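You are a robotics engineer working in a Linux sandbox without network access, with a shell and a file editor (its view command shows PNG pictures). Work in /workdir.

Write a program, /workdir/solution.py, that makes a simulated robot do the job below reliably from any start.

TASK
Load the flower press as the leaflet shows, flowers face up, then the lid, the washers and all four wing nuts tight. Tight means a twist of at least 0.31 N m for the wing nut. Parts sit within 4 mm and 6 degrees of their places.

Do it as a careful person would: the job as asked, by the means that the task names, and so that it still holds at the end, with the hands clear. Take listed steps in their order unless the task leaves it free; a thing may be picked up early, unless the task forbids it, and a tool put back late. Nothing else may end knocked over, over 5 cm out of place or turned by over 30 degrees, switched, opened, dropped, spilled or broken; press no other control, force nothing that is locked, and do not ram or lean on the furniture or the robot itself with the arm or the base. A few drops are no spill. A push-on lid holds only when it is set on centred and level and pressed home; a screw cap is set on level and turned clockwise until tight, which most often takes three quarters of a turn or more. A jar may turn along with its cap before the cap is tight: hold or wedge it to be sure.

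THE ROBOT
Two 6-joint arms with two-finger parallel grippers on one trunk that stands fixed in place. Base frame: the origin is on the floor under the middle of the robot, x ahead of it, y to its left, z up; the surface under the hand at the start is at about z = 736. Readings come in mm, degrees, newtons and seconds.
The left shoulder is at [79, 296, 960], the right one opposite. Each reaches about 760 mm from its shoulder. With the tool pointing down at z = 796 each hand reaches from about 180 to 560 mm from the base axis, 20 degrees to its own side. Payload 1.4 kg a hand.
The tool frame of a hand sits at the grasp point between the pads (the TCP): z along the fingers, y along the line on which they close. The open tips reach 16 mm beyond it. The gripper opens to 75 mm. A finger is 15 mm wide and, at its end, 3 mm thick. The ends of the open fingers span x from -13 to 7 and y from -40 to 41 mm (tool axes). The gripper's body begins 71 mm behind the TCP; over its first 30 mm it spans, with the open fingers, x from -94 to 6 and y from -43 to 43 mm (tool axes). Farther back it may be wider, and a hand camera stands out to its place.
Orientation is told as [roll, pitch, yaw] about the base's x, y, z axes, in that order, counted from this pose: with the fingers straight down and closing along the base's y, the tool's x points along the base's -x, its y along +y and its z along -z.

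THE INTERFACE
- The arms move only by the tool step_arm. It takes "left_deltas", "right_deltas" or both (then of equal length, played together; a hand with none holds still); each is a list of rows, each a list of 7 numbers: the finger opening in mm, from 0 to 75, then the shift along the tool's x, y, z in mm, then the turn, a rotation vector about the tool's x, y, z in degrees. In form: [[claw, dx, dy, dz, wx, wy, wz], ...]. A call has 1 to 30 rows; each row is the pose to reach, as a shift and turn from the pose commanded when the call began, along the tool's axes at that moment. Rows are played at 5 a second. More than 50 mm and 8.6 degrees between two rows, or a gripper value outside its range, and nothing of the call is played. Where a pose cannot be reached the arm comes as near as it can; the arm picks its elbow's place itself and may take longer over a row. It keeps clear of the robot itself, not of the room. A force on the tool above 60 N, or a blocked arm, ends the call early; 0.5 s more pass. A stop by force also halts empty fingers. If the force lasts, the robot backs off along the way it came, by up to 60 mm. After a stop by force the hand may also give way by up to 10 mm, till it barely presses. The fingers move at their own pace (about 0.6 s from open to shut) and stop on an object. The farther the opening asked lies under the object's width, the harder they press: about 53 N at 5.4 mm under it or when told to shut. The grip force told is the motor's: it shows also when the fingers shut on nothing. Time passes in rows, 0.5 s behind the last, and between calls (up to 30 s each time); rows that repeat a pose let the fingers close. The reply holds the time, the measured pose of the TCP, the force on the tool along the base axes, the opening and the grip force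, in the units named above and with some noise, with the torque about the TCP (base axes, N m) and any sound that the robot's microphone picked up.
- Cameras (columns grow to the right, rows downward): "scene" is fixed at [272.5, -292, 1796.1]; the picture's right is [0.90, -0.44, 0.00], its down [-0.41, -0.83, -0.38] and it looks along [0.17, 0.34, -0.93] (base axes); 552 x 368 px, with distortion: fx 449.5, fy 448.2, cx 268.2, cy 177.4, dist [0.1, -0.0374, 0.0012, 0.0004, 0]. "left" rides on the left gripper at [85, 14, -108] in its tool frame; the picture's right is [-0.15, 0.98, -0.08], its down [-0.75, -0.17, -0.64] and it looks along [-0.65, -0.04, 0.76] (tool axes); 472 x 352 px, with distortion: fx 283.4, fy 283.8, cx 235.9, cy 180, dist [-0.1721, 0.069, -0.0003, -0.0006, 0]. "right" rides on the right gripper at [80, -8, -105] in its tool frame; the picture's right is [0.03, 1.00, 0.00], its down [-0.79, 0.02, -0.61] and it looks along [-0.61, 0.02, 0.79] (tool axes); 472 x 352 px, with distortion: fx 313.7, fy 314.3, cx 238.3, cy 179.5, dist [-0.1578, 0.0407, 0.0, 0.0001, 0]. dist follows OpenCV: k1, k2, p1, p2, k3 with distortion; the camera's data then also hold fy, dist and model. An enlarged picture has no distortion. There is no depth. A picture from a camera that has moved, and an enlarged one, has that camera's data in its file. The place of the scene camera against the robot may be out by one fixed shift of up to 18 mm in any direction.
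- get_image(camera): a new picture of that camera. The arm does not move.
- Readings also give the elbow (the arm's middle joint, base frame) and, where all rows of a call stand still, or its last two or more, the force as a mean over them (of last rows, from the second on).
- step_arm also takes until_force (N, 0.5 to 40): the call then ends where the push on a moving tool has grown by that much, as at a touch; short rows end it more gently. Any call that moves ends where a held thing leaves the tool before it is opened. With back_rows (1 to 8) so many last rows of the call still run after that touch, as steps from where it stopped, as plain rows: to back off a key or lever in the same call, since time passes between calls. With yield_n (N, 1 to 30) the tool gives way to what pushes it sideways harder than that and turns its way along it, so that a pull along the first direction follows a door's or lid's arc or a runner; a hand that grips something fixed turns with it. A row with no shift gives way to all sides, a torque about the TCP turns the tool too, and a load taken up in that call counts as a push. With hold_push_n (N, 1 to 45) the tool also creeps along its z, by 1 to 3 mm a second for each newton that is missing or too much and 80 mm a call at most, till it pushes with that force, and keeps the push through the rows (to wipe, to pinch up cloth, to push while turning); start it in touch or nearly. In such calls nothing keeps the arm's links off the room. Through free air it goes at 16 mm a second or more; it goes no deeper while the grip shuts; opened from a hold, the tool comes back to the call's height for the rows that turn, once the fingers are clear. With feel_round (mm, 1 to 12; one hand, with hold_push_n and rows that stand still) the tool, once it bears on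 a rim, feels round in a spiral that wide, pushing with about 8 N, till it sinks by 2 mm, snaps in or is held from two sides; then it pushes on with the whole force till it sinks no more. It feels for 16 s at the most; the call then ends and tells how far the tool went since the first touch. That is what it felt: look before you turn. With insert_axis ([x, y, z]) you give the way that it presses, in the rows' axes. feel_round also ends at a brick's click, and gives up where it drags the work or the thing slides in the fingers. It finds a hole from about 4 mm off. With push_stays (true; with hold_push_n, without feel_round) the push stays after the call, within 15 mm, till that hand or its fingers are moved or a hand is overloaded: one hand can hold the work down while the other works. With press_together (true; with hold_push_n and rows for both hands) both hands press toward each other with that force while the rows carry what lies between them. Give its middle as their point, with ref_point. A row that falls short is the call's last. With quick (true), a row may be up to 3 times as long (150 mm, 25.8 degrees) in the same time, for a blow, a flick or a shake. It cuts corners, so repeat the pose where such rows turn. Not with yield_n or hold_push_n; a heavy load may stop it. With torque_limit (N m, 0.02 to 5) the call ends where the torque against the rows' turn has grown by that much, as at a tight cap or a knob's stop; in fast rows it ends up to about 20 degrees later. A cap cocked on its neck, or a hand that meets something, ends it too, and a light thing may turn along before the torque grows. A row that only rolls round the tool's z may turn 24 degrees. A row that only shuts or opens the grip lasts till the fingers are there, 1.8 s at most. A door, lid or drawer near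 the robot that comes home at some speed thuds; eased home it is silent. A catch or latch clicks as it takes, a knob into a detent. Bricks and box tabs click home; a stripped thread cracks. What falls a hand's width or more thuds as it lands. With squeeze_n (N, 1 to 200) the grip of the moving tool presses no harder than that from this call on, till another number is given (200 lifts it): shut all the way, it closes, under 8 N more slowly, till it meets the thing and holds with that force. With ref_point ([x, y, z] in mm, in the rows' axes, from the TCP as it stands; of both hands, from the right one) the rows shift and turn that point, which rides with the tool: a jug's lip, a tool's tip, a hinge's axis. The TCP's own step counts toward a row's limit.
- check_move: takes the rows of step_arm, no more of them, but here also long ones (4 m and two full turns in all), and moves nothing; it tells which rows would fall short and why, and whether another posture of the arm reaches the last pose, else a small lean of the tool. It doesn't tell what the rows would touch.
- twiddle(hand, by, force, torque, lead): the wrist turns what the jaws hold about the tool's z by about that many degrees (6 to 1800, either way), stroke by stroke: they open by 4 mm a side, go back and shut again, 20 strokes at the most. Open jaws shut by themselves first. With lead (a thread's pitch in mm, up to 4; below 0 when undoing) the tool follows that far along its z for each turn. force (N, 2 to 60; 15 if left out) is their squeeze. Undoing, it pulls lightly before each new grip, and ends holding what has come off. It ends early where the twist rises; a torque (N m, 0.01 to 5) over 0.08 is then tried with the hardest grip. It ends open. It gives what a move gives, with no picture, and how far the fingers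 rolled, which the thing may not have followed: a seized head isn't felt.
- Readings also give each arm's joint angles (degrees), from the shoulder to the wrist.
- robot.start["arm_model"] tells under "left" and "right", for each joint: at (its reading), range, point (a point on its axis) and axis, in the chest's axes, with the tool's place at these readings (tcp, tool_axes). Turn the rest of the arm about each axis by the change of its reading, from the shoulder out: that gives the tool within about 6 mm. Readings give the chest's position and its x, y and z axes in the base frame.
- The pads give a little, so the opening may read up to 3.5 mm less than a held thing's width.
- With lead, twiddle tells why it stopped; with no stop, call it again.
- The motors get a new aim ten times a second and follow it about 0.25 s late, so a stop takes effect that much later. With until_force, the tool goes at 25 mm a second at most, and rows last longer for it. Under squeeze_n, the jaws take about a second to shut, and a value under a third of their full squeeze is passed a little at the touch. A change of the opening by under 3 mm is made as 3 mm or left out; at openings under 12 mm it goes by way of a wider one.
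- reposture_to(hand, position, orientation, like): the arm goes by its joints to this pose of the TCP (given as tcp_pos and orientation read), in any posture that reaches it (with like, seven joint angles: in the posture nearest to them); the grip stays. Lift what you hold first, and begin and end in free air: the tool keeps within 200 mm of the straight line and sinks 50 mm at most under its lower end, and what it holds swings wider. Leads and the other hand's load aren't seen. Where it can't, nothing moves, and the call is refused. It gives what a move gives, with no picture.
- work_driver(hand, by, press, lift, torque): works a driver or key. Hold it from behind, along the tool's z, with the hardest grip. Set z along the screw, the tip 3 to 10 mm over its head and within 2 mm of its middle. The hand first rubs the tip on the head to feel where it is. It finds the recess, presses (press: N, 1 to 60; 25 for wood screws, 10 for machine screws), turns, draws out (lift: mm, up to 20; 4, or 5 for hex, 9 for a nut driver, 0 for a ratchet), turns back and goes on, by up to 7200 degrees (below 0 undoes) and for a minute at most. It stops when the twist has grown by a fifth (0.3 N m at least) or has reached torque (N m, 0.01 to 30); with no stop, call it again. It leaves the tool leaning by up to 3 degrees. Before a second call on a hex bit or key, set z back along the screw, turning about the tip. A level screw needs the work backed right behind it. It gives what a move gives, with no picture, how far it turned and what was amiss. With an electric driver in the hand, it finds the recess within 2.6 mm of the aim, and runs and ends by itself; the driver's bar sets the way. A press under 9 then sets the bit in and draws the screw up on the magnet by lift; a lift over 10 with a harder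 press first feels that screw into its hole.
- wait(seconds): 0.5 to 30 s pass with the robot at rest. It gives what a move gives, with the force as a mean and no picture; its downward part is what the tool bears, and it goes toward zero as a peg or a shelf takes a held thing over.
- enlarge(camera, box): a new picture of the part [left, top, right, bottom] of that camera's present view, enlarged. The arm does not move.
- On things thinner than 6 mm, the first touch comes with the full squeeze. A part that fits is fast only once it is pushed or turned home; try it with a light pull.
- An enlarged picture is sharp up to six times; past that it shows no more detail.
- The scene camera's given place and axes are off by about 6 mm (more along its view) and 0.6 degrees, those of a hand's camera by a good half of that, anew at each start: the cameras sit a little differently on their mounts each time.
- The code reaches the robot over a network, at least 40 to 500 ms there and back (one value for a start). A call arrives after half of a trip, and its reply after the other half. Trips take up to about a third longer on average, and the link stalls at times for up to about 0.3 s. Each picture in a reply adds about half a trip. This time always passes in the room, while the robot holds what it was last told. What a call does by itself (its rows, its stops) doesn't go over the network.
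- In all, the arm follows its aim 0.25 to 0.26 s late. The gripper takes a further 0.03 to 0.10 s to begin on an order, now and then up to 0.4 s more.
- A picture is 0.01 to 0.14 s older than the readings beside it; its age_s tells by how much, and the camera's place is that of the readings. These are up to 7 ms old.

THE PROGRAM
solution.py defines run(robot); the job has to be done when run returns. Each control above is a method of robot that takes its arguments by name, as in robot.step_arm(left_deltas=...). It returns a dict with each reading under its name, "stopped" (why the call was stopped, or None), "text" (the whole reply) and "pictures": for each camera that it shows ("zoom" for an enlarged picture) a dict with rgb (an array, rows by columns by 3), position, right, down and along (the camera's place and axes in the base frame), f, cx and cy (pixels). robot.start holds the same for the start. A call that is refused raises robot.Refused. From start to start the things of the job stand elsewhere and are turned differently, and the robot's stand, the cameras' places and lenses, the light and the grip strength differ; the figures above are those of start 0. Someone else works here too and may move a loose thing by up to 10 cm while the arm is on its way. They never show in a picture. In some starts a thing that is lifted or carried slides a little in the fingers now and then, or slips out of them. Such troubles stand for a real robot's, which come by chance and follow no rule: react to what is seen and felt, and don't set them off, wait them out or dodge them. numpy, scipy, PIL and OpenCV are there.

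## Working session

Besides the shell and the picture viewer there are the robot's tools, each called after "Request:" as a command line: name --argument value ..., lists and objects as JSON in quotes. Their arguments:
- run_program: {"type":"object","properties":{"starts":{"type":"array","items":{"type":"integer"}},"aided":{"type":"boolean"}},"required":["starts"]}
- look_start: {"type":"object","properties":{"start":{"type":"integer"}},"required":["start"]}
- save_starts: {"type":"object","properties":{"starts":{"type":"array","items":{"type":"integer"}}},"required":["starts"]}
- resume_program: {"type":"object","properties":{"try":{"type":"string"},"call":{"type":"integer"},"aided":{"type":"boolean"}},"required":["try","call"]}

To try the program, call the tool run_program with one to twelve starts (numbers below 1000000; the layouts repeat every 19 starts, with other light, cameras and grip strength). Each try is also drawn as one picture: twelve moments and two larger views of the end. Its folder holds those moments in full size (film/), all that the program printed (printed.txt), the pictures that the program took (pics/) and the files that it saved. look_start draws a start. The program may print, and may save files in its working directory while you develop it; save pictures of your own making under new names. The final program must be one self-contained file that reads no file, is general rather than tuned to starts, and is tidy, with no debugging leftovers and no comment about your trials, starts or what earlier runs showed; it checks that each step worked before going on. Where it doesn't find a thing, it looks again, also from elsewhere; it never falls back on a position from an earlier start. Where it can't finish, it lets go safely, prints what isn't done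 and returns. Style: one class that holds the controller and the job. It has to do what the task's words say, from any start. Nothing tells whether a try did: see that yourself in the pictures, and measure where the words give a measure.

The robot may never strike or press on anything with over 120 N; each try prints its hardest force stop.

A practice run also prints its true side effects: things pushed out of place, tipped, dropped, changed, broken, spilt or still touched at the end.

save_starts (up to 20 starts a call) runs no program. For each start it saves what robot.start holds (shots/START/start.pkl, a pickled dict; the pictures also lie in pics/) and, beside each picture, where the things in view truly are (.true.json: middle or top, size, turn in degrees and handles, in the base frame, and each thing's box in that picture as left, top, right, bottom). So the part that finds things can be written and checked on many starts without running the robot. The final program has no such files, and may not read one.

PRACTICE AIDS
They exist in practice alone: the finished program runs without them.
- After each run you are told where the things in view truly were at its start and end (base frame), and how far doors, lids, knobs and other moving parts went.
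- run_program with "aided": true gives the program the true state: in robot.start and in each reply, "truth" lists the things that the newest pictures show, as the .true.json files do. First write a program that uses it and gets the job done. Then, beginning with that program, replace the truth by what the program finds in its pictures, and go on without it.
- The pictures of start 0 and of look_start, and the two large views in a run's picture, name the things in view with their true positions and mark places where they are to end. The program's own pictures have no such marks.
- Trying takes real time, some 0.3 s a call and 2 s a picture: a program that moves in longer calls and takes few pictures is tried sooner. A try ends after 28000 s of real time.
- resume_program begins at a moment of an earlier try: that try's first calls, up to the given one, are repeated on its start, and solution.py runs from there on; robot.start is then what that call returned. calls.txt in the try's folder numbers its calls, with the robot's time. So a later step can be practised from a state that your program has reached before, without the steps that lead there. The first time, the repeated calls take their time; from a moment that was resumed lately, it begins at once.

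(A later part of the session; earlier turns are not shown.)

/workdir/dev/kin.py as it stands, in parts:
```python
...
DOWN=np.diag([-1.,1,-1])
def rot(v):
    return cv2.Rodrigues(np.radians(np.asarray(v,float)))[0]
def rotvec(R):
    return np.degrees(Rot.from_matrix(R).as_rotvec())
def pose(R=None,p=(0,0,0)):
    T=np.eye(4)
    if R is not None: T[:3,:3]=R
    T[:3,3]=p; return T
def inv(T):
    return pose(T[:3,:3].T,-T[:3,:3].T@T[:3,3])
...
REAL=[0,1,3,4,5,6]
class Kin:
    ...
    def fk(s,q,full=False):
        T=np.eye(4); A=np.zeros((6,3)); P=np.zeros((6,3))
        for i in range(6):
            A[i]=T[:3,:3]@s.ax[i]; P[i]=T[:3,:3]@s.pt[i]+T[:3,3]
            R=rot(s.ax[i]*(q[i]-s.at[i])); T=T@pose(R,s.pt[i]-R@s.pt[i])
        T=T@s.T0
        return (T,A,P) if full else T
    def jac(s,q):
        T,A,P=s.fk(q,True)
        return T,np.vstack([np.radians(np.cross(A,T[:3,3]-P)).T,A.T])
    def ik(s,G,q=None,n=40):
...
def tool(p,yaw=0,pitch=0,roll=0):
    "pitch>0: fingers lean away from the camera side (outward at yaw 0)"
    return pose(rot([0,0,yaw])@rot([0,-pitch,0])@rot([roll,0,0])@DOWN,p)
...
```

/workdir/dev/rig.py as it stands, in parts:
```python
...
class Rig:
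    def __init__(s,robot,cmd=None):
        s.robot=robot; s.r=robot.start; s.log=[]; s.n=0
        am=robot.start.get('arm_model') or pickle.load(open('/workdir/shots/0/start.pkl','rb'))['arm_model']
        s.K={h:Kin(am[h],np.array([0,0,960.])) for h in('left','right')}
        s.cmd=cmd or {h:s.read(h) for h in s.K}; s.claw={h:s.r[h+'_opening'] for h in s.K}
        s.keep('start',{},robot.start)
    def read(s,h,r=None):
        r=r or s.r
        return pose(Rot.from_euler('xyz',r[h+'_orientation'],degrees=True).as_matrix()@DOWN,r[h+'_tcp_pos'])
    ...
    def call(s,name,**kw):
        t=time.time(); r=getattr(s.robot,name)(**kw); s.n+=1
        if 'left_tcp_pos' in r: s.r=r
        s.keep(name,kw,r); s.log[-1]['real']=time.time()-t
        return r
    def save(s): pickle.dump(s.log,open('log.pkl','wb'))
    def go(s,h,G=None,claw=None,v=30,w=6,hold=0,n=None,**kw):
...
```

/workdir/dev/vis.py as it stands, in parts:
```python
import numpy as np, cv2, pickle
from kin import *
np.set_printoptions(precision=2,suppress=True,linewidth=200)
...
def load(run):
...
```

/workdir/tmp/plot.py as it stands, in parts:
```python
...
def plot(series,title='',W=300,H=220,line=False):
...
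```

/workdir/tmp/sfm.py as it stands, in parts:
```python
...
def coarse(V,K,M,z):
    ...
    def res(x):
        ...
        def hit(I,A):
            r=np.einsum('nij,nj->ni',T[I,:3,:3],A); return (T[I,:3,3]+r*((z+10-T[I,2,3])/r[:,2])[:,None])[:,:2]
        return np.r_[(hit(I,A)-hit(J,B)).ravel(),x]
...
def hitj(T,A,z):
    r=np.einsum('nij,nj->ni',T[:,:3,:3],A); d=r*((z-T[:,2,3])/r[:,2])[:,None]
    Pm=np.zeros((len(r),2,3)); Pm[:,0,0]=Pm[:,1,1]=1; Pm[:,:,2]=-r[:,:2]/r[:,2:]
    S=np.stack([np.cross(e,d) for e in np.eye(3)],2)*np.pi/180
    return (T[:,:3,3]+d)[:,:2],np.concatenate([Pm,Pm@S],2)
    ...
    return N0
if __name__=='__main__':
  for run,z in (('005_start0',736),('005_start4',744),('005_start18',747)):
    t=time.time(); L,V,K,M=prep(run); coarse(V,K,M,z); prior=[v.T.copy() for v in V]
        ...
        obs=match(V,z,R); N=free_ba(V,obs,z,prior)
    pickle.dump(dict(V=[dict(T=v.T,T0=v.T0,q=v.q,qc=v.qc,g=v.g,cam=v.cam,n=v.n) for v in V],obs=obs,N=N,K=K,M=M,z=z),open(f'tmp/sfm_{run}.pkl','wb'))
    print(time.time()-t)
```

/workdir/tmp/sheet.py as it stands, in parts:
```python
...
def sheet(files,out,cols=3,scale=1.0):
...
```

View /workdir/tmp/s.png

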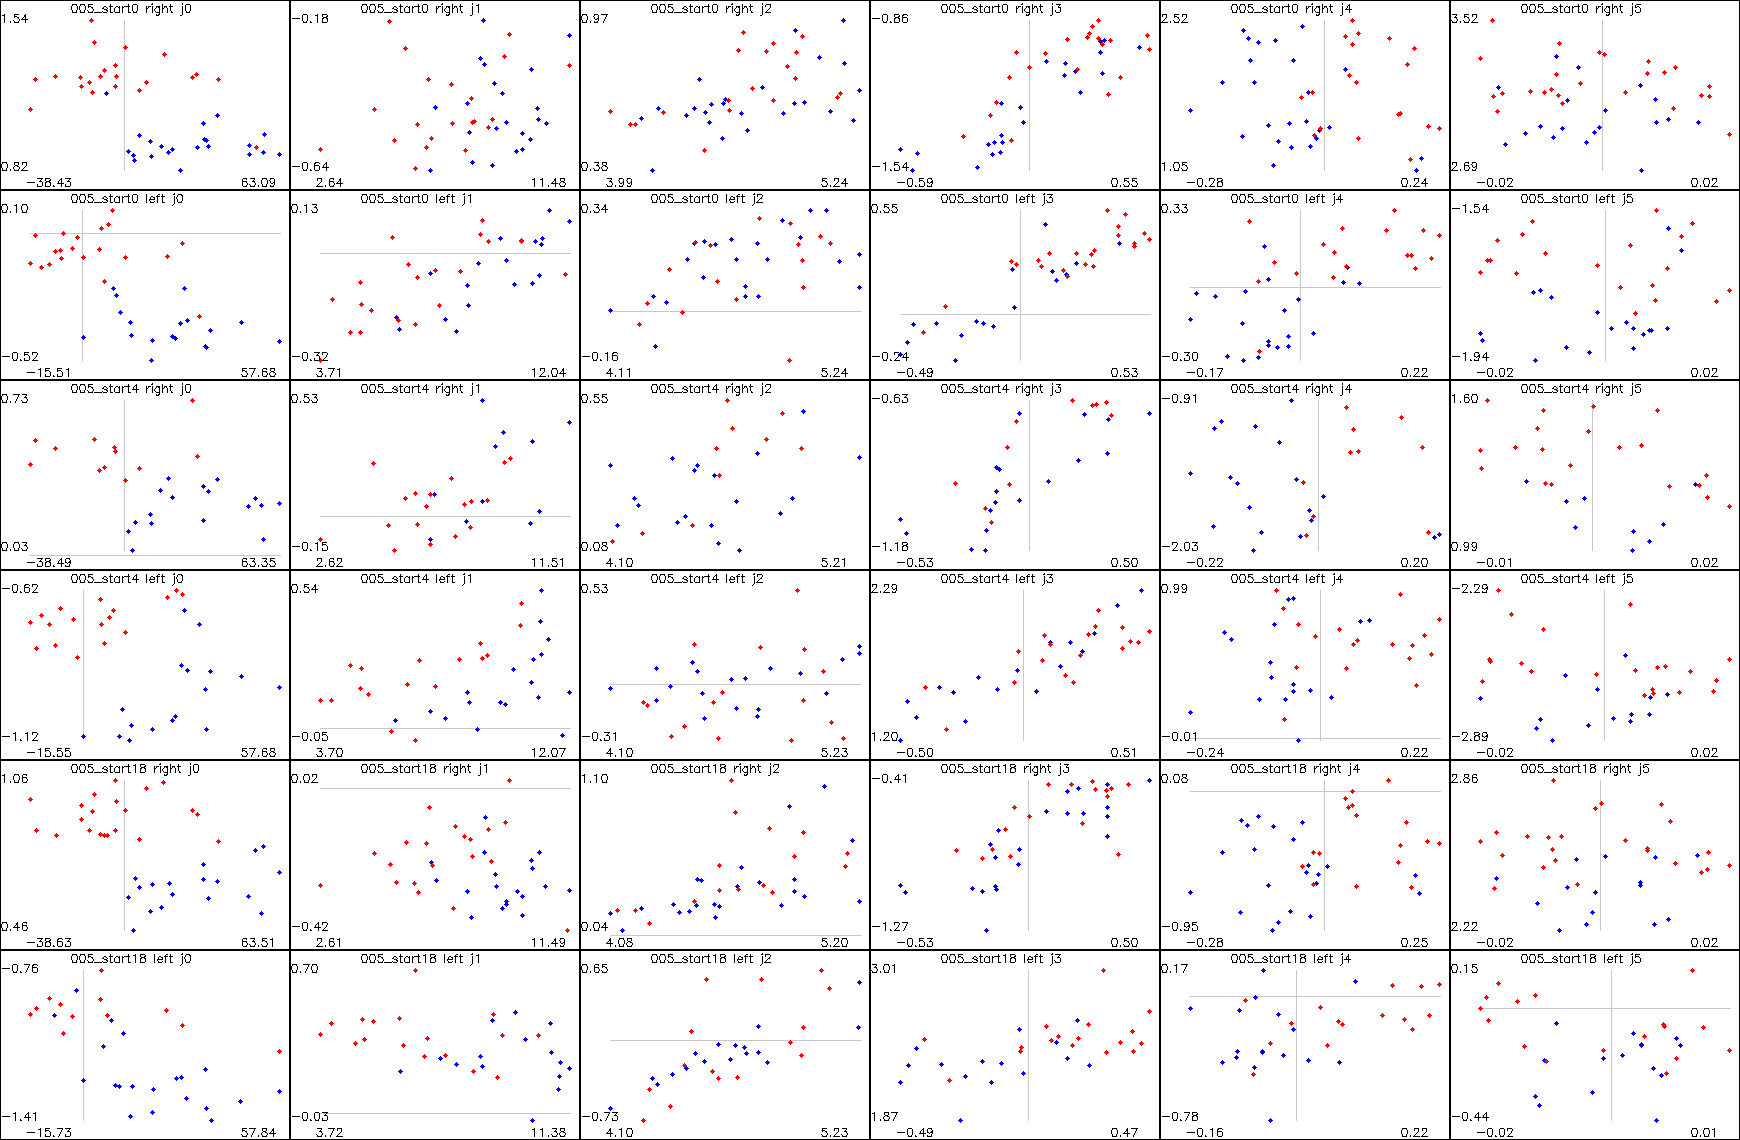

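```bash
cd /workdir; cat > tmp/fit3.py <<'E'
import sys,time; sys.path[:0]=['dev','tmp']
from vis import *; from plot import plot; from sheet import sheet
from sfm import hitj
import scipy.sparse as sp
GR=dict(off=[3]*6,comp=[.01,.1,.1,1,1,.1],lash=[.3]*6,glash=[.001,.001,.001,.3,.3,.001],gain=[1]*6,mt=[3]*3+[.4]*3,mt2=[8]*3+[3]*3,base=[3]*3+[1]*3,link=[3]*12,tilt=[1]*12)
def fit(D,groups,eps=0.1,verbose=True):
    V,K,M,z=D['V'],D['K'],D['M'],D['z']; I,J,A,B,Wt=D['obs']; n=len(V)
    sl={};o=0
    for k in GR: sl[k]=slice(o,o+len(GR[k])); o+=len(GR[k])
    m=o; sd1=np.concatenate([np.array(GR[k])*(1 if k in groups else 1e-4) for k in GR])
    x=np.zeros(2*m+6*n); sd=np.r_[sd1,sd1,np.full(6*n,eps)]
    def model(x):
        T=[];G=np.zeros((6*n,len(x)))
        for i,v in enumerate(V):
            o=0 if v['cam']=='right' else m; k=K[v['cam']]; p={a:x[o:o+m][sl[a]] for a in GR}
            F=dict(off=np.ones(6),comp=v['g'],lash=np.tanh((v['qc']-v['q'])*20),glash=np.tanh(v['g']*20),gain=np.sin(np.radians(v['q']-[0,40,90,50,90,0])))
            q=v['q']+sum(p[a]*F[a] for a in F)+x[2*m+6*i:2*m+6+6*i]; v['eps']=x[2*m+6*i:2*m+6+6*i]
            Tt,Ax,P=k.fk(q,True); mt=p['mt']+p['mt2']; C=Tt@M[v['cam']]@pose(rot(mt[3:]),mt[:3])
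            scr=lambda Ax,P: np.vstack([np.radians(np.cross(Ax,C[:3,3]-P)).T,Ax.T])
            Jq=scr(Ax,P); g=G[6*i:6*i+6,o:o+m]
            for a in F: g[:,sl[a]]=Jq*F[a]
            G[6*i:6*i+6,2*m+6*i:2*m+6+6*i]=Jq
            g[:,sl['mt']]=g[:,sl['mt2']]=np.kron(np.eye(2),C[:3,:3])
            g[:,sl['base']]=np.c_[np.eye(6)[:,:3],scr(np.eye(3),P[:1])]
            R=np.eye(3); Ls=[];Ts=[]
            for j in range(5):
                R=R@rot(k.ax[j]*(q[j]-k.at[j]))
                if j: Ls.append(np.vstack([R,0*R])); Ts.append(scr(R.T,P[j+1:j+2]))
            g[:,sl['link']]=np.hstack(Ls); g[:,sl['tilt']]=np.hstack(Ts)
            d=sum(g[:,sl[a]]@p[a] for a in('base','link','tilt'))
            T.append(pose(rot(d[3:])@C[:3,:3],C[:3,3]+d[:3])); v['T']=T[-1]
        return np.array(T),G
    for it in range(9):
        T,G=model(x); a,Ja=hitj(T[I],A,z); b,Jb=hitj(T[J],B,z)
        r=np.einsum('nij,nj->ni',Wt,a-b); k=max(1.5,100/2.5**it); w=1/np.sqrt(1+(r**2).sum(1)/k**2)
        Jm=np.concatenate([Wt@Ja,-Wt@Jb],2)*w[:,None,None]; cols=np.concatenate([I[:,None]*6+np.arange(6),J[:,None]*6+np.arange(6)],1)
        Js=sp.csr_matrix((Jm.ravel(),np.repeat(cols,2,0).ravel(),np.arange(0,24*len(I)+1,12)),shape=(2*len(I),6*n))
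        N=G.T@(Js.T@Js).toarray()@G+np.diag(1/sd**2); x-=np.linalg.solve(N,G.T@(Js.T@(r*w[:,None]).ravel())+x/sd**2)
    cnt=np.bincount(np.r_[I,J],minlength=n)
    ev=(k*k*np.log(1+(r**2).sum(1)/k/k)).sum()+((x/sd)**2).sum()+np.linalg.slogdet(N*sd*sd[:,None])[1]
    print(groups,eps,'evidence %.0f'%ev,np.array([v['eps'] for v,c in zip(V,cnt) if c>60]).std(0))
    if verbose:
        for a in groups: print('   ',a,x[:m][sl[a]],x[m:2*m][sl[a]])
    return cnt
if __name__=='__main__':
  for run in ('005_start0','005_start4','005_start18'):
    D=pickle.load(open(f'tmp/sfm_{run}.pkl','rb')); print(run)
    b=['off','comp','lash','glash','mt']
    for ex in ([],['mt2'],['gain'],['base'],['link'],['tilt']): fit(D,b+ex,verbose=False)
    fit(D,list(GR))
E
python3 tmp/fit3.py
```

```text
005_start0
['off', 'comp', 'lash', 'glash', 'mt'] 0.1 evidence 4792 [0.07 0.06 0.05 0.05 0.19 0.07]
['off', 'comp', 'lash', 'glash', 'mt', 'mt2'] 0.1 evidence 4810 [0.07 0.06 0.05 0.05 0.19 0.07]
['off', 'comp', 'lash', 'glash', 'mt', 'gain'] 0.1 evidence 4828 [0.06 0.06 0.04 0.05 0.19 0.07]
['off', 'comp', 'lash', 'glash', 'mt', 'base'] 0.1 evidence 4293 [0.05 0.03 0.03 0.04 0.03 0.03]
['off', 'comp', 'lash', 'glash', 'mt', 'link'] 0.1 evidence 4806 [0.07 0.06 0.04 0.05 0.18 0.07]
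['off', 'comp', 'lash', 'glash', 'mt', 'tilt'] 0.1 evidence 4798 [0.07 0.07 0.04 0.05 0.17 0.07]
['off', 'comp', 'lash', 'glash', 'gain', 'mt', 'mt2', 'base', 'link', 'tilt'] 0.1 evidence 4394 [0.05 0.03 0.03 0.04 0.03 0.03]
    off [ 1.08  0.71  0.69 -1.23  1.39  2.  ] [-0.64  0.17  0.12  0.   -0.14 -1.34]
    comp [ 0.    0.01  0.01  0.44  0.06 -0.  ] [ 0.    0.02 -0.    0.52  0.56  0.  ]
    lash [-0.16 -0.05 -0.01 -0.04 -0.09 -0.07] [-0.15 -0.06 -0.03 -0.03 -0.08 -0.05]
    glash [ 0.    0.    0.    0.11  0.08 -0.  ] [0.   0.   0.   0.12 0.09 0.  ]
    gain [-0.07  0.21 -0.11 -0.05 -0.19  0.02] [-0.05  0.19  0.1   0.16  0.16 -0.03]
    mt [ 0.57  0.76 -0.8   0.   -0.01  0.01] [ 0.46  0.28  0.35  0.   -0.    0.  ]
    mt2 [ 4.05  5.44 -5.72  0.08 -0.56  0.55] [ 3.26  2.    2.48  0.28 -0.25  0.28]
    base [ 1.5   7.09 -4.88  0.23 -1.22  0.12] [-1.5  -7.09 -5.28  0.03 -0.34  0.07]
    link [-0.75  0.26 -6.56 -5.56  2.73  0.22 -0.36  0.06  2.01 -0.23  0.35  1.11] [-1.07 -0.31 -6.37 -6.03  0.82  0.52 -0.59 -0.41  1.57 -0.5  -0.04 -0.05]
    tilt [ 0.02  0.07  0.04 -0.1  -0.1   0.01 -0.15  0.04 -0.01 -0.12  0.13 -0.22] [ 0.07 -0.   -0.04 -0.02  0.   -0.06 -0.    0.05 -0.04  0.    0.02 -0.15]
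005_start4
['off', 'comp', 'lash', 'glash', 'mt'] 0.1 evidence 3298 [0.06 0.09 0.07 0.06 0.13 0.06]
['off', 'comp', 'lash', 'glash', 'mt', 'mt2'] 0.1 evidence 3308 [0.06 0.09 0.07 0.06 0.13 0.06]
['off', 'comp', 'lash', 'glash', 'mt', 'gain'] 0.1 evidence 3321 [0.06 0.09 0.06 0.05 0.13 0.06]
['off', 'comp', 'lash', 'glash', 'mt', 'base'] 0.1 evidence 2924 [0.03 0.03 0.03 0.05 0.03 0.03]
['off', 'comp', 'lash', 'glash', 'mt', 'link'] 0.1 evidence 3284 [0.05 0.08 0.05 0.06 0.12 0.06]
['off', 'comp', 'lash', 'glash', 'mt', 'tilt'] 0.1 evidence 3280 [0.05 0.08 0.06 0.06 0.11 0.04]
['off', 'comp', 'lash', 'glash', 'gain', 'mt', 'mt2', 'base', 'link', 'tilt'] 0.1 evidence 3041 [0.03 0.03 0.03 0.04 0.03 0.02]
    off [ 0.67  0.81  0.33 -0.54 -1.44  0.82] [-1.01  0.16  0.01  1.64  0.25 -1.66]
    comp [ 0.    0.    0.    0.37  0.04 -0.  ] [ 0.    0.08 -0.04  0.9   0.66  0.  ]
    lash [-0.18 -0.06 -0.03 -0.04 -0.06 -0.05] [-0.18 -0.08  0.   -0.04 -0.08 -0.06]
    glash [ 0.    0.    0.    0.13  0.1  -0.  ] [0.   0.   0.   0.09 0.07 0.  ]
    gain [ 0.    0.13 -0.18 -0.05 -0.2  -0.  ] [ 0.03  0.09  0.39  0.59  0.2  -0.02]
    mt [-0.04  0.73  1.53 -0.   -0.    0.01] [ 0.52  0.03  0.59 -0.01 -0.    0.01]
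    mt2 [-0.27  5.16 10.86 -0.24 -0.11  0.45] [ 3.73  0.23  4.22 -0.32 -0.1   0.7 ]
    base [ 1.2   3.29 -3.05 -0.05 -1.12  0.07] [-1.2  -3.29 -4.61  0.01 -0.86  0.11]
    link [-0.13 -0.36 -2.98 -2.24 -1.39 -0.29 -0.2  -0.39  1.05 -0.5   0.23 -0.79] [-0.21 -0.53 -4.58 -2.72 -2.04  0.62  0.03 -0.39  0.37 -0.4   0.29 -0.42]
    tilt [ 0.01  0.05  0.01  0.01 -0.06 -0.08  0.16  0.04 -0.01  0.11  0.07 -0.09] [ 0.04  0.02  0.   -0.08  0.17 -0.1  -0.07  0.17 -0.05  0.03 -0.06 -0.19]
005_start18
['off', 'comp', 'lash', 'glash', 'mt'] 0.1 evidence 4017 [0.07 0.07 0.09 0.06 0.11 0.06]
['off', 'comp', 'lash', 'glash', 'mt', 'mt2'] 0.1 evidence 4042 [0.07 0.07 0.09 0.06 0.11 0.06]
['off', 'comp', 'lash', 'glash', 'mt', 'gain'] 0.1 evidence 3990 [0.06 0.07 0.07 0.06 0.12 0.06]
['off', 'comp', 'lash', 'glash', 'mt', 'base'] 0.1 evidence 3667 [0.06 0.03 0.03 0.04 0.04 0.03]
['off', 'comp', 'lash', 'glash', 'mt', 'link'] 0.1 evidence 3896 [0.06 0.07 0.05 0.05 0.11 0.05]
['off', 'comp', 'lash', 'glash', 'mt', 'tilt'] 0.1 evidence 3943 [0.06 0.08 0.07 0.06 0.1  0.04]
['off', 'comp', 'lash', 'glash', 'gain', 'mt', 'mt2', 'base', 'link', 'tilt'] 0.1 evidence 3781 [0.06 0.03 0.03 0.04 0.04 0.02]
    off [ 0.95  0.42  0.29 -0.66 -0.49  1.41] [-0.98  0.61 -0.17  2.11 -0.49 -0.23]
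    comp [ 0.    0.01 -0.01  0.47 -0.07 -0.  ] [ 0.    0.01  0.    0.6   0.98 -0.  ]
    lash [-0.17 -0.06 -0.02 -0.04 -0.08 -0.06] [-0.09 -0.08  0.02 -0.04 -0.06 -0.07]
    glash [ 0.    0.    0.    0.11  0.07 -0.  ] [ 0.    0.   -0.    0.1   0.04 -0.  ]
    gain [ 0.02  0.11 -0.15 -0.08 -0.41  0.02] [-0.14  0.32  0.08  0.23  0.18 -0.01]
    mt [ 0.16 -0.02 -0.49  0.   -0.01  0.01] [ 0.3   0.16  0.02 -0.    0.   -0.01]
    mt2 [ 1.12 -0.14 -3.47  0.03 -0.62  0.82] [ 2.11  1.11  0.16 -0.12  0.23 -0.33]
    base [-0.01  4.25 -4.47 -0.   -0.72  0.11] [ 0.01 -4.25 -7.1   0.14 -0.6   0.11]
    link [-0.58  0.03 -5.24 -4.6   2.01 -0.57 -0.58  0.03  1.73 -0.3   0.58  0.37] [-1.22 -0.02 -5.88 -5.05  1.08  0.69 -0.93 -0.11  2.38 -0.8   0.3   0.07]
    tilt [ 0.01  0.03  0.02 -0.07 -0.05 -0.05  0.04 -0.04 -0.11  0.08  0.09 -0.16] [ 0.11 -0.05  0.06  0.07  0.22 -0.1   0.03  0.3  -0.08 -0.04  0.07 -0.03]
```

```bash
cd /workdir; cat > solution.py <<'E'
import sys,os; sys.path.insert(0,'/workdir/dev')
from rig import *
def run(robot):
    g=Rig(robot); h='right'; K=g.K[h]
    G=tool([380,-80,860],30); g.go(h,G); q0,_=K.ik(G,g.q(h))
    out=[]
    def rec(c,tag): out.append((tag,np.array(c),K.ik(g.read(h),g.q(h))[0],g.q(h),g.r['time_s'],np.r_[g.r[h+'_force'],g.r[h+'_ft_torque']]))
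    rec(q0,'w')
    for s in (0.5,0.5,1,2,4,8): g.call('wait',seconds=s); rec(q0,'w')
    a=np.r_[np.arange(0,3,.2),np.arange(3,-3,-.2),np.arange(-3,2,.2),np.arange(2,3,.05)]
    for x in a:
        g.go(h,K.fk(q0+x),n=1); rec(q0+x,'r')
    for s in (0.5,0.5,1,2,4,8): g.call('wait',seconds=s); rec(q0+a[-1],'w')
    pickle.dump(out,open('resp.pkl','wb'))
    g.save()
E
cat > tmp/b.py <<'E'
import sys,glob; sys.path[:0]=['dev','tmp']
from vis import *; from plot import plot; from sheet import sheet
run=sorted(glob.glob('runs/*/resp.pkl'))[-1]
o=pickle.load(open(run,'rb')); L=pickle.load(open(run.replace('resp','log'),'rb'))
K=Kin(L[0]['arm_model']['right'],np.array([0,0,960.]))
c=np.array([x[1] for x in o]);q=np.array([x[2] for x in o]); qq=np.array([x[3] for x in o])
tau=np.array([(lambda J:np.degrees(J[:3]).T@x[5][:3]/1000+J[3:].T@x[5][3:])(K.jac(x[2])[1]) for x in o])
for x in o:
    if x[0]=='w': print(x[4],x[1]-x[2],x[5])
print((q-qq).std(0))
n=np.arange(len(o))
sheet([plot([(c[:,j]-c[0,j],q[:,j]-c[0,j])],str(j),290,250,True) for j in range(6)]+[plot([(n,c[:,j]-q[:,j]),(n,-tau[:,j])],str(j),290,250,True) for j in range(6)],'tmp/s.png',6)
E
```

```text
(no output)
```

Request:
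run_program --starts '[0]'

```text
start 0: the program ran to its end; ended at 113 s after 103 calls; force stops 0; side effects: none; picture: runs/006_start0/film.png
truly, at the start (base frame, mm): flower press base middle [547.0, 99.0, 772.0], turned 51.0 degrees; spacer card middle [609.0, 291.0, 751.0], turned -102.0 degrees; daisy blotter middle [679.0, 271.0, 751.0], turned 69.0 degrees; spacer card middle [457.0, 327.0, 751.0], turned 71.0 degrees; pansy blotter middle [636.0, 433.0, 751.0], turned -86.0 degrees; spacer card middle [560.0, 447.0, 751.0], turned 87.0 degrees; fern blotter middle [717.0, 417.0, 751.0], turned 83.0 degrees; spacer card middle [535.0, 310.0, 751.0], turned -102.0 degrees; flower press lid middle [602.0, -122.0, 767.0], turned -94.0 degrees; thick washer middle [534.0, -56.0, 752.0], turned -92.0 degrees; thick washer middle [532.0, -107.0, 752.0], turned 79.0 degrees; thick washer middle [529.0, -166.0, 752.0], turned -96.0 degrees; thick washer middle [525.0, -224.0, 752.0], turned -68.0 degrees; wing nut middle [404.0, -6.0, 742.0], turned 14.0 degrees; wing nut middle [448.0, -288.0, 742.0], turned 86.0 degrees; wing nut middle [386.0, -202.0, 741.0], turned -60.0 degrees
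truly, at the end (base frame, mm): flower press base middle [547.0, 99.0, 772.0], turned 51.0 degrees; spacer card middle [609.0, 291.0, 751.0], turned -102.0 degrees; daisy blotter middle [679.0, 271.0, 751.0], turned 69.0 degrees; spacer card middle [457.0, 327.0, 751.0], turned 71.0 degrees; pansy blotter middle [636.0, 433.0, 751.0], turned -86.0 degrees; spacer card middle [560.0, 447.0, 751.0], turned 87.0 degrees; fern blotter middle [717.0, 417.0, 751.0], turned 83.0 degrees; spacer card middle [535.0, 310.0, 751.0], turned -102.0 degrees; flower press lid middle [602.0, -122.0, 767.0], turned -94.0 degrees; thick washer middle [534.0, -56.0, 752.0], turned -92.0 degrees; thick washer middle [532.0, -107.0, 752.0], turned 79.0 degrees; thick washer middle [529.0, -166.0, 752.0], turned -96.0 degrees; thick washer middle [525.0, -224.0, 752.0], turned -68.0 degrees; wing nut middle [404.0, -6.0, 742.0], turned 14.0 degrees; wing nut middle [448.0, -288.0, 742.0], turned 86.0 degrees; wing nut middle [386.0, -202.0, 741.0], turned -60.0 degrees
```

```bash
cd /workdir; python3 tmp/b.py
```

```text
3.2 [ 0.42  1.24 -1.09  1.28  0.72  1.02] [-4.1  -2.5  -1.3   0.01 -0.01  0.07]
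4.2 [ 0.29  1.16 -0.9   0.59  0.75  0.79] [-5.5  -4.6  -0.1   0.1  -0.01  0.03]
5.3 [ 0.29  1.16 -0.9   0.59  0.75  0.79] [-5.5  -4.5  -0.7   0.06 -0.01  0.03]
6.9 [ 0.29  1.16 -0.9   0.59  0.75  0.79] [-6.   -3.9  -0.9   0.13 -0.02  0.03]
9.4 [ 0.29  1.16 -0.9   0.59  0.75  0.79] [-5.9  -3.7  -0.5   0.09 -0.03  0.05]
14.0 [ 0.29  1.16 -0.9   0.59  0.75  0.79] [-4.5  -3.7  -0.6   0.09 -0.02  0.02]
22.6 [ 0.29  1.16 -0.9   0.58  0.75  0.79] [-5.2  -3.7  -0.6   0.05 -0.05  0.09]
94.4 [0.44 1.25 0.25 0.88 0.83 0.87] [ 0.9  -1.1   1.6   0.07 -0.01  0.05]
95.5 [0.44 1.25 0.25 0.88 0.83 0.87] [ 0.5  -0.1   1.8   0.06  0.03  0.06]
97.0 [0.44 1.25 0.25 0.88 0.83 0.87] [ 1.2  -0.1   2.    0.07  0.    0.  ]
99.6 [0.44 1.25 0.25 0.88 0.83 0.87] [1.   0.6  1.2  0.07 0.02 0.02]
104.2 [0.44 1.25 0.25 0.88 0.83 0.87] [ 0.4  -0.5   1.    0.09  0.02  0.04]
112.7 [0.44 1.25 0.25 0.88 0.83 0.87] [1.1  0.1  1.8  0.07 0.02 0.01]
[0.04 0.05 0.07 0.07 0.04 0.05]
```

View /workdir/tmp/s.png

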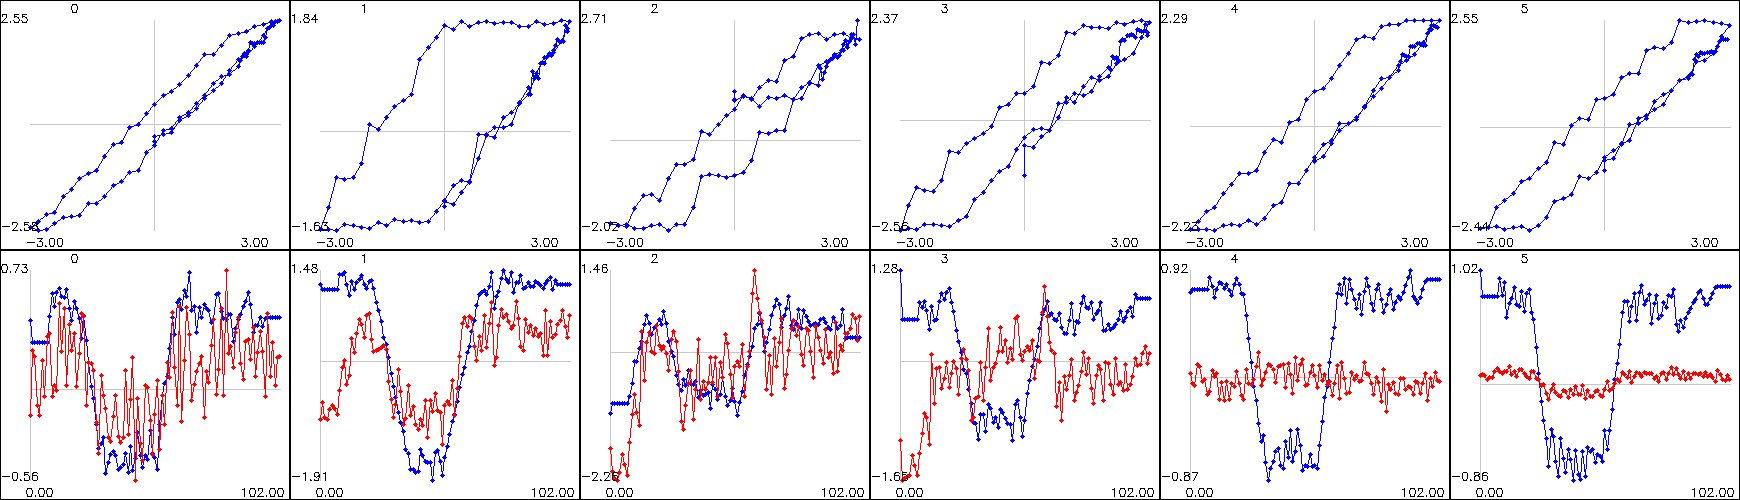

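```bash
cd /workdir
cat > dev/kin2.py <<'E'
import numpy as np, cv2
from kin import *
def turn(axis,a):
    a=np.radians(a); c,s=np.cos(a),np.sin(a); i,j=(axis+1)%3,(axis+2)%3
    R=np.eye(3); R[i,i]=R[j,j]=c; R[j,i]=s; R[i,j]=-s; return R
def wrap(a,p=360): return (np.asarray(a)+p/2)%p-p/2
class Kin2:
    def __init__(s,m,chest):
        at=np.array(m['at'])[REAL]; s.rng=np.array(m['range'])[REAL]
        P=np.array(m['point'])[REAL]+chest; A=np.array(m['axis'])[REAL]
        T=pose(Rot.from_matrix(np.array(m['tool_axes']).T).as_matrix(),np.array(m['tcp'])+chest)
        W=P[5]+A[5]*((P[4]-P[5])@A[5])
        s.S=np.r_[P[0,:2],P[1,2]]; n=np.linalg.norm
        s.L=[n(P[1]-s.S),n(P[2]-P[1]),n(P[3]-P[2]),n(W-P[3])]
        s.off=T[:3,:3].T@(T[:3,3]-W)
        s.sign=np.array([np.sign(A[0,2]),1,1,1,np.sign(A[4]@np.cross(T[:3,2],A[3])),-np.sign(A[5]@T[:3,2])])
        s.zero=np.zeros(6); s.zero=at-s.ik(T)[0]
    def fk(s,q,full=False):
        g=(q-s.zero)*s.sign; Z=turn(2,g[0]); P=[s.S,s.S+Z[:,0]*s.L[0]]
        for k,sg in ((1,1),(2,1),(3,-1)):
            R=Z@turn(1,g[1:k+1].sum()-(180 if k==3 else 0)); P.append(P[-1]+sg*R[:,2]*s.L[k])
        R2=R@turn(0,g[4])@turn(2,g[5])@DOWN; T=pose(R2,P[-1]+R2@s.off)
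        if full: return T,np.array([Z[:,2],Z[:,1],Z[:,1],Z[:,1],R[:,0],-R2[:,2]])*s.sign[:,None],np.array(P+P[-1:])
        return T
    def jac(s,q):
        T,A,P=s.fk(q,True)
        return T,np.vstack([np.radians(np.cross(A,T[:3,3]-P)).T,A.T])
    def ik(s,T,q=None):
        w=T[:3,3]-T[:3,:3]@s.off-s.S; az=np.degrees(np.arctan2(w[1],w[0]))
        M=turn(2,-az)@T[:3,:3]@DOWN
        p=np.arctan2(M[0,2],M[2,2]); r=-np.arcsin(np.clip(M[1,2],-1,1)); y=np.arctan2(M[1,0],M[1,1])
        u=np.hypot(w[0],w[1])-s.L[0]+s.L[3]*np.sin(p); v=w[2]+s.L[3]*np.cos(p)
        c=(u*u+v*v-s.L[1]**2-s.L[2]**2)/(2*s.L[1]*s.L[2]); e=np.arccos(np.clip(c,-1,1))
        b=np.arctan2(u,v)-np.arctan2(s.L[2]*np.sin(e),s.L[1]+s.L[2]*np.cos(e))
        q=np.r_[az,np.degrees([b,e,p+np.pi-b-e,r,y])]*s.sign+s.zero
        return q,min((q-s.rng[:,0]).min(),(s.rng[:,1]-q).min(),(1-c)*200)
E
cat > tmp/c.py <<'E'
import sys,pickle; sys.path[:0]=['dev']
from kin2 import *
np.set_printoptions(precision=2,suppress=True,linewidth=200)
for i in (0,3):
  s=pickle.load(open(f'shots/{i}/start.pkl','rb'))
  for h in('left','right'):
    A=Kin(s['arm_model'][h],np.array([0,0,960.]));B=Kin2(s['arm_model'][h],np.array([0,0,960.]))
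    q=np.array([40,50,70,30,60,80.]); print(B.L,B.off,B.sign,B.zero,B.fk(q)[:3,3]-A.fk(q)[:3,3],B.ik(A.fk(q)))
E
python3 tmp/c.py
sed -i 's/^from kin import \*/from kin2 import */; s/s.K={h:Kin(/s.K={h:Kin2(/' dev/rig.py
cat >> dev/rig.py <<'E'
    def play(s,h,Q,claw=None,**kw):
        Ci=inv(s.cmd[h]); rows=[]
        for i,q in enumerate(Q):
            if claw is not None: s.claw[h]=claw[i] if np.ndim(claw) else claw
            T=s.K[h].fk(q); D=Ci@T; rows.append([float(x) for x in np.r_[s.claw[h],D[:3,3],rotvec(D[:3,:3])]])
        s.cmd[h]=T
        r=s.call('step_arm',**{h+'_deltas':rows},**kw)
        if r['stopped']: print('STOP',r['stopped'])
        return r
    def qq(s,h):
        q=s.q(h); T,J=s.K[h].jac(q); G=s.read(h); W=np.array([10,10,10,15,15,15.])
        e=np.r_[G[:3,3]-T[:3,3],rotvec(G[:3,:3]@T[:3,:3].T)]*W; J=J*W[:,None]
        return q+np.linalg.solve(J.T@J+np.eye(6)*625,J.T@e)
E
cat > solution.py <<'E'
import sys,os; sys.path.insert(0,'/workdir/dev')
from rig import *
D=np.array([.42,1.3,.55,.6,.68,.6])
def run(robot):
    g=Rig(robot); h='right'; K=g.K[h]; rs=np.random.RandomState(0)
    G=tool([380,-80,860],30); g.go(h,G); out=[]
    for mode in ('ff','dith','dith2','dith3','pulse'):
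        for k in range(25 if mode!='pulse' else 80):
            q=g.qq(h); t=K.ik(tool(np.array([380,-80,860])+rs.uniform(-8,8,3),30+rs.uniform(-3,3)))[0]
            sg=np.sign(t-q)
            if mode=='ff': Q=[q+sg*D*.8,(q+t)/2+sg*D,t+sg*D,t+sg*D,t+sg*D,t+sg*D,t]
            if mode=='dith': Q=[t]+[t+D*a*(-1)**i for i,a in enumerate(np.linspace(3,1,14))]+[t]
            if mode=='dith2': Q=[t]+[t+D*a*(-1)**(i//2) for i,a in enumerate(np.linspace(1.8,.8,20))]+[t]
            if mode=='dith3': Q=[t]+[t+D*a*(-1)**i*np.array([1,1,-1,1,1,1]) for i,a in enumerate(np.linspace(4,1,26))]+[t]
            if mode=='pulse':
                t=q+sg*D*rs.uniform(.9,2.5,6); Q=[q,t,q]
            g.play(h,Q,quick=mode.startswith('dith')); out.append((mode,q,t,g.qq(h),g.r['time_s']))
    pickle.dump(out,open('resp.pkl','wb'))
    g.save()
E
cat > tmp/b.py <<'E'
import sys,glob; sys.path[:0]=['dev','tmp']
from vis import *; from kin2 import *; from plot import plot; from sheet import sheet
run=sorted(glob.glob('runs/*/resp.pkl'))[-1]
o=pickle.load(open(run,'rb')); L=pickle.load(open(run.replace('resp','log'),'rb'))
K=Kin2(L[0]['arm_model']['right'],np.array([0,0,960.])); ims=[]
for m in dict.fromkeys(x[0] for x in o):
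    q,t,e,tm=[np.array([x[k] for x in o if x[0]==m]) for k in(1,2,3,4)]
    E=np.array([K.fk(a)[:3,3]-K.fk(b)[:3,3] for a,b in zip(e,t)])
    print(m,(e-t).mean(0),(e-t).std(0),E.mean(0),E.std(0),np.diff(tm).mean())
    if m=='pulse': ims+=[plot([((t-q)[:,j],(e-q)[:,j])],m+str(j),290,200) for j in range(6)]
    elif m in('ff','dith3'): ims+=[plot([(t[s,j]-t[0,j],(e-t)[s,j]) for s in (t[:,j]>q[:,j],t[:,j]<=q[:,j])],m+str(j),290,200) for j in range(6)]
sheet(ims,'tmp/s.png',6)
E
```

```text
[np.float64(20.0124960961895), np.float64(264.00829532421903), np.float64(252.2793887736372), np.float64(73.94665334874216)] [ 44.     0.06 166.3 ] [-1.  1.  1.  1.  1.  1.] [ -0.01   0.    13.74 -13.75  90.    -0.  ] [-0.03 -0.02 -0.04] (array([40., 50., 70., 30., 60., 80.]), np.float64(38.00313369164812))
[np.float64(19.99124808509965), np.float64(263.9950378321531), np.float64(252.16286403830364), np.float64(73.9959033152603)] [ 43.98   0.02 166.28] [ 1.  1.  1.  1. -1. -1.] [  0.    -0.02  13.78 -13.77  89.99   0.  ] [ 0.03 -0.05 -0.01] (array([40.  , 50.01, 69.99, 30.01, 60.  , 80.  ]), np.float64(37.99505804286285))
[np.float64(20.00324973598041), np.float64(264.0042423901556), np.float64(252.23911274820168), np.float64(73.9334933386649)] [ 43.99   0.   166.31] [-1.  1.  1.  1.  1.  1.] [  0.    -0.    13.75 -13.76  90.     0.01] [0.02 0.03 0.02] (array([40.  , 50.01, 69.99, 30.  , 60.  , 80.  ]), np.float64(37.99546440935174))
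[np.float64(19.9699774661866), np.float64(263.99251883339423), np.float64(252.26014350269443), np.float64(73.95348005692811)] [ 43.99  -0.03 166.32] [ 1.  1.  1.  1. -1. -1.] [  0.     0.01  13.74 -13.75  90.     0.  ] [0.03 0.02 0.12] (array([40.  , 50.  , 70.02, 29.98, 60.  , 80.  ]), np.float64(37.99983644229509))
```

Request:
run_program --starts '[0]' --aided true

```text
start 0: the program ran to its end; ended at 521 s after 181 calls; force stops 0; side effects: none; picture: runs/007_start0/film.png
truly, at the start (base frame, mm): flower press base middle [547.0, 99.0, 772.0], turned 51.0 degrees; spacer card middle [609.0, 291.0, 751.0], turned -102.0 degrees; daisy blotter middle [679.0, 271.0, 751.0], turned 69.0 degrees; spacer card middle [457.0, 327.0, 751.0], turned 71.0 degrees; pansy blotter middle [636.0, 433.0, 751.0], turned -86.0 degrees; spacer card middle [560.0, 447.0, 751.0], turned 87.0 degrees; fern blotter middle [717.0, 417.0, 751.0], turned 83.0 degrees; spacer card middle [535.0, 310.0, 751.0], turned -102.0 degrees; flower press lid middle [602.0, -122.0, 767.0], turned -94.0 degrees; thick washer middle [534.0, -56.0, 752.0], turned -92.0 degrees; thick washer middle [532.0, -107.0, 752.0], turned 79.0 degrees; thick washer middle [529.0, -166.0, 752.0], turned -96.0 degrees; thick washer middle [525.0, -224.0, 752.0], turned -68.0 degrees; wing nut middle [404.0, -6.0, 742.0], turned 14.0 degrees; wing nut middle [448.0, -288.0, 742.0], turned 86.0 degrees; wing nut middle [386.0, -202.0, 741.0], turned -60.0 degrees
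truly, at the end (base frame, mm): flower press base middle [547.0, 99.0, 772.0], turned 51.0 degrees; spacer card middle [609.0, 291.0, 751.0], turned -102.0 degrees; daisy blotter middle [679.0, 271.0, 751.0], turned 69.0 degrees; spacer card middle [457.0, 327.0, 751.0], turned 71.0 degrees; pansy blotter middle [636.0, 433.0, 751.0], turned -86.0 degrees; spacer card middle [560.0, 447.0, 751.0], turned 87.0 degrees; fern blotter middle [717.0, 417.0, 751.0], turned 83.0 degrees; spacer card middle [535.0, 310.0, 751.0], turned -102.0 degrees; flower press lid middle [602.0, -122.0, 767.0], turned -94.0 degrees; thick washer middle [534.0, -56.0, 752.0], turned -92.0 degrees; thick washer middle [532.0, -107.0, 752.0], turned 79.0 degrees; thick washer middle [529.0, -166.0, 752.0], turned -96.0 degrees; thick washer middle [525.0, -224.0, 752.0], turned -68.0 degrees; wing nut middle [404.0, -6.0, 742.0], turned 14.0 degrees; wing nut middle [448.0, -288.0, 742.0], turned 86.0 degrees; wing nut middle [386.0, -202.0, 741.0], turned -60.0 degrees
```

```bash
cd /workdir; python3 tmp/b.py
```

```text
ff [-0.03  0.03  0.34 -0.11  0.01 -0.03] [0.1  0.16 0.3  0.19 0.04 0.13] [-0.99 -1.   -1.44] [1.   0.58 0.9 ] 1.9791666666666667
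dith [0.03 0.42 0.19 0.08 0.22 0.06] [0.12 0.21 0.28 0.23 0.04 0.18] [-1.49 -1.46 -3.32] [1.16 0.8  1.18] 3.7833333333333337
dith2 [-0.03  0.18  0.1   0.02  0.01  0.02] [0.06 0.12 0.16 0.1  0.05 0.07] [-0.65 -0.74 -1.5 ] [0.7  0.48 0.84] 4.979166666666667
dith3 [ 0.    0.15  0.3  -0.07  0.11  0.  ] [0.08 0.19 0.23 0.13 0.04 0.11] [-1.15 -1.11 -2.09] [0.76 0.61 0.94] 6.179166666666667
pulse [-0.23  1.47  0.43 -0.54  0.02  0.46] [0.69 1.65 0.81 0.83 1.15 0.98] [ -1.52  -2.5  -11.29] [ 5.55  5.17 10.25] 1.1860759493670892
```

View /workdir/tmp/s.png

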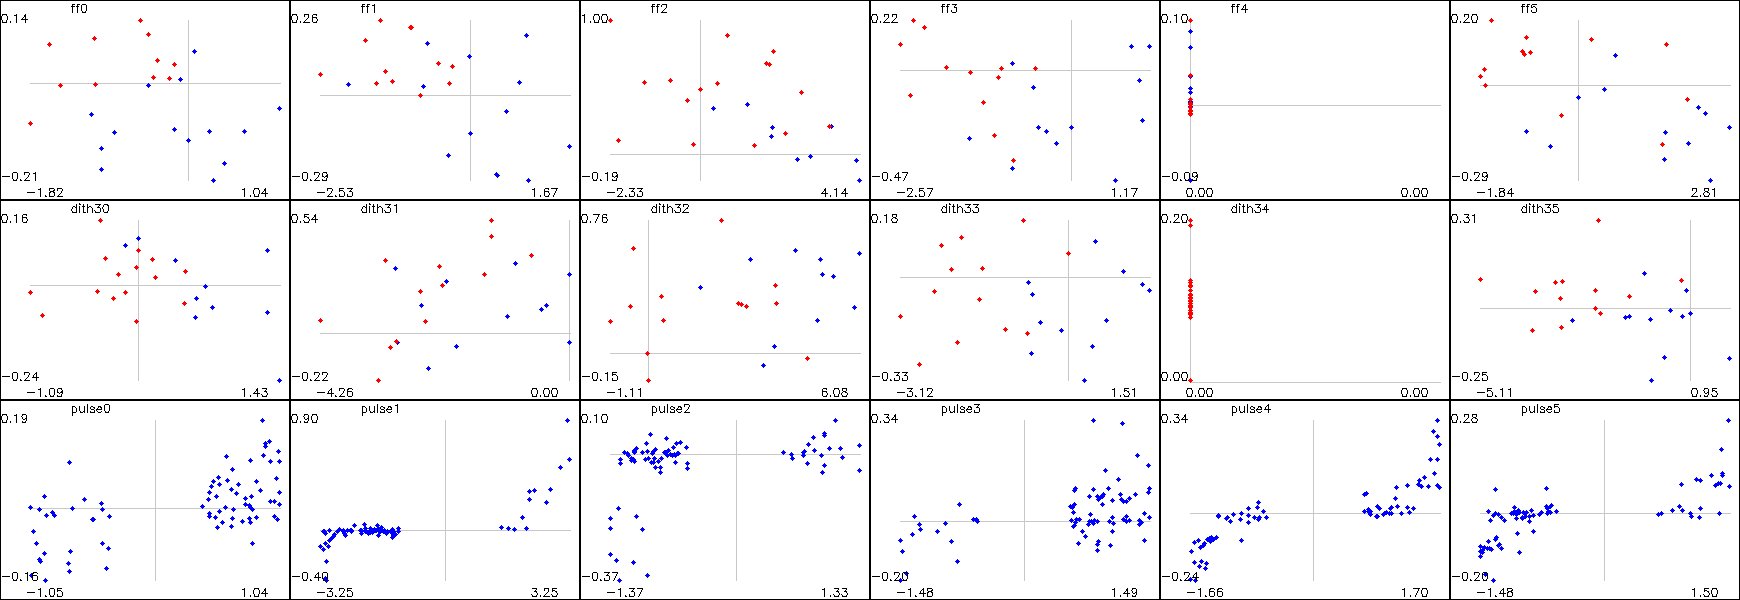

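```bash
cd /workdir; cat > tmp/d.py <<'E'
import sys,time; sys.path[:0]=['dev','tmp']
from vis import *; from plot import plot; from sheet import sheet
S=[[] for j in range(6)]
for run in ('005_start0','005_start4','005_start18'):
    D=pickle.load(open(f'tmp/sfm_{run}.pkl','rb'))
    for h in('right','left'):
        W=[v for v in D['V'] if v['cam']==h]
        g=np.array([v['g'] for v in W]); q=np.array([v['q'] for v in W]); lag=np.array([v['qc']-v['q'] for v in W]); dq=np.diff(q,axis=0,prepend=q[:1])
        o=[]
        for j in range(6):
            m=(abs(dq[:,j])>8)&(np.sign(lag[:,j])==np.sign(dq[:,j])); S[j].append((g[m,j] if j else q[m,j],lag[m,j]))
            o.append((np.median(lag[m&(dq[:,j]>0),j]),np.median(lag[m&(dq[:,j]<0),j])))
        print(run,h,np.array(o).ravel())
sheet([plot(s,str(j),290,260) for j,s in enumerate(S)],'tmp/s.png',6)
E
python3 tmp/d.py
```

```text
005_start0 right [ 0.41 -0.29  1.08 -1.12  0.67 -1.    0.82 -0.96  0.75 -0.75  0.72 -0.6 ]
005_start0 left [ 0.35 -0.37  1.12 -1.14  0.7  -0.68  0.54 -0.74  0.67 -0.68  0.7  -0.69]
005_start4 right [ 0.27 -0.36  1.05 -1.18  0.79 -1.08  0.61 -0.66  0.66 -0.69  0.5  -0.57]
005_start4 left [ 0.3  -0.36  1.18 -1.06  0.68 -0.88  0.59 -0.75  0.68 -0.91  0.74 -0.72]
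005_start18 right [ 0.24 -0.35  1.11 -1.2   0.65 -1.16  0.75 -0.79  0.57 -0.69  0.58 -0.55]
005_start18 left [ 0.24 -0.2   1.11 -1.25  0.56 -1.01  0.66 -0.68  0.57 -0.65  0.73 -0.66]
```

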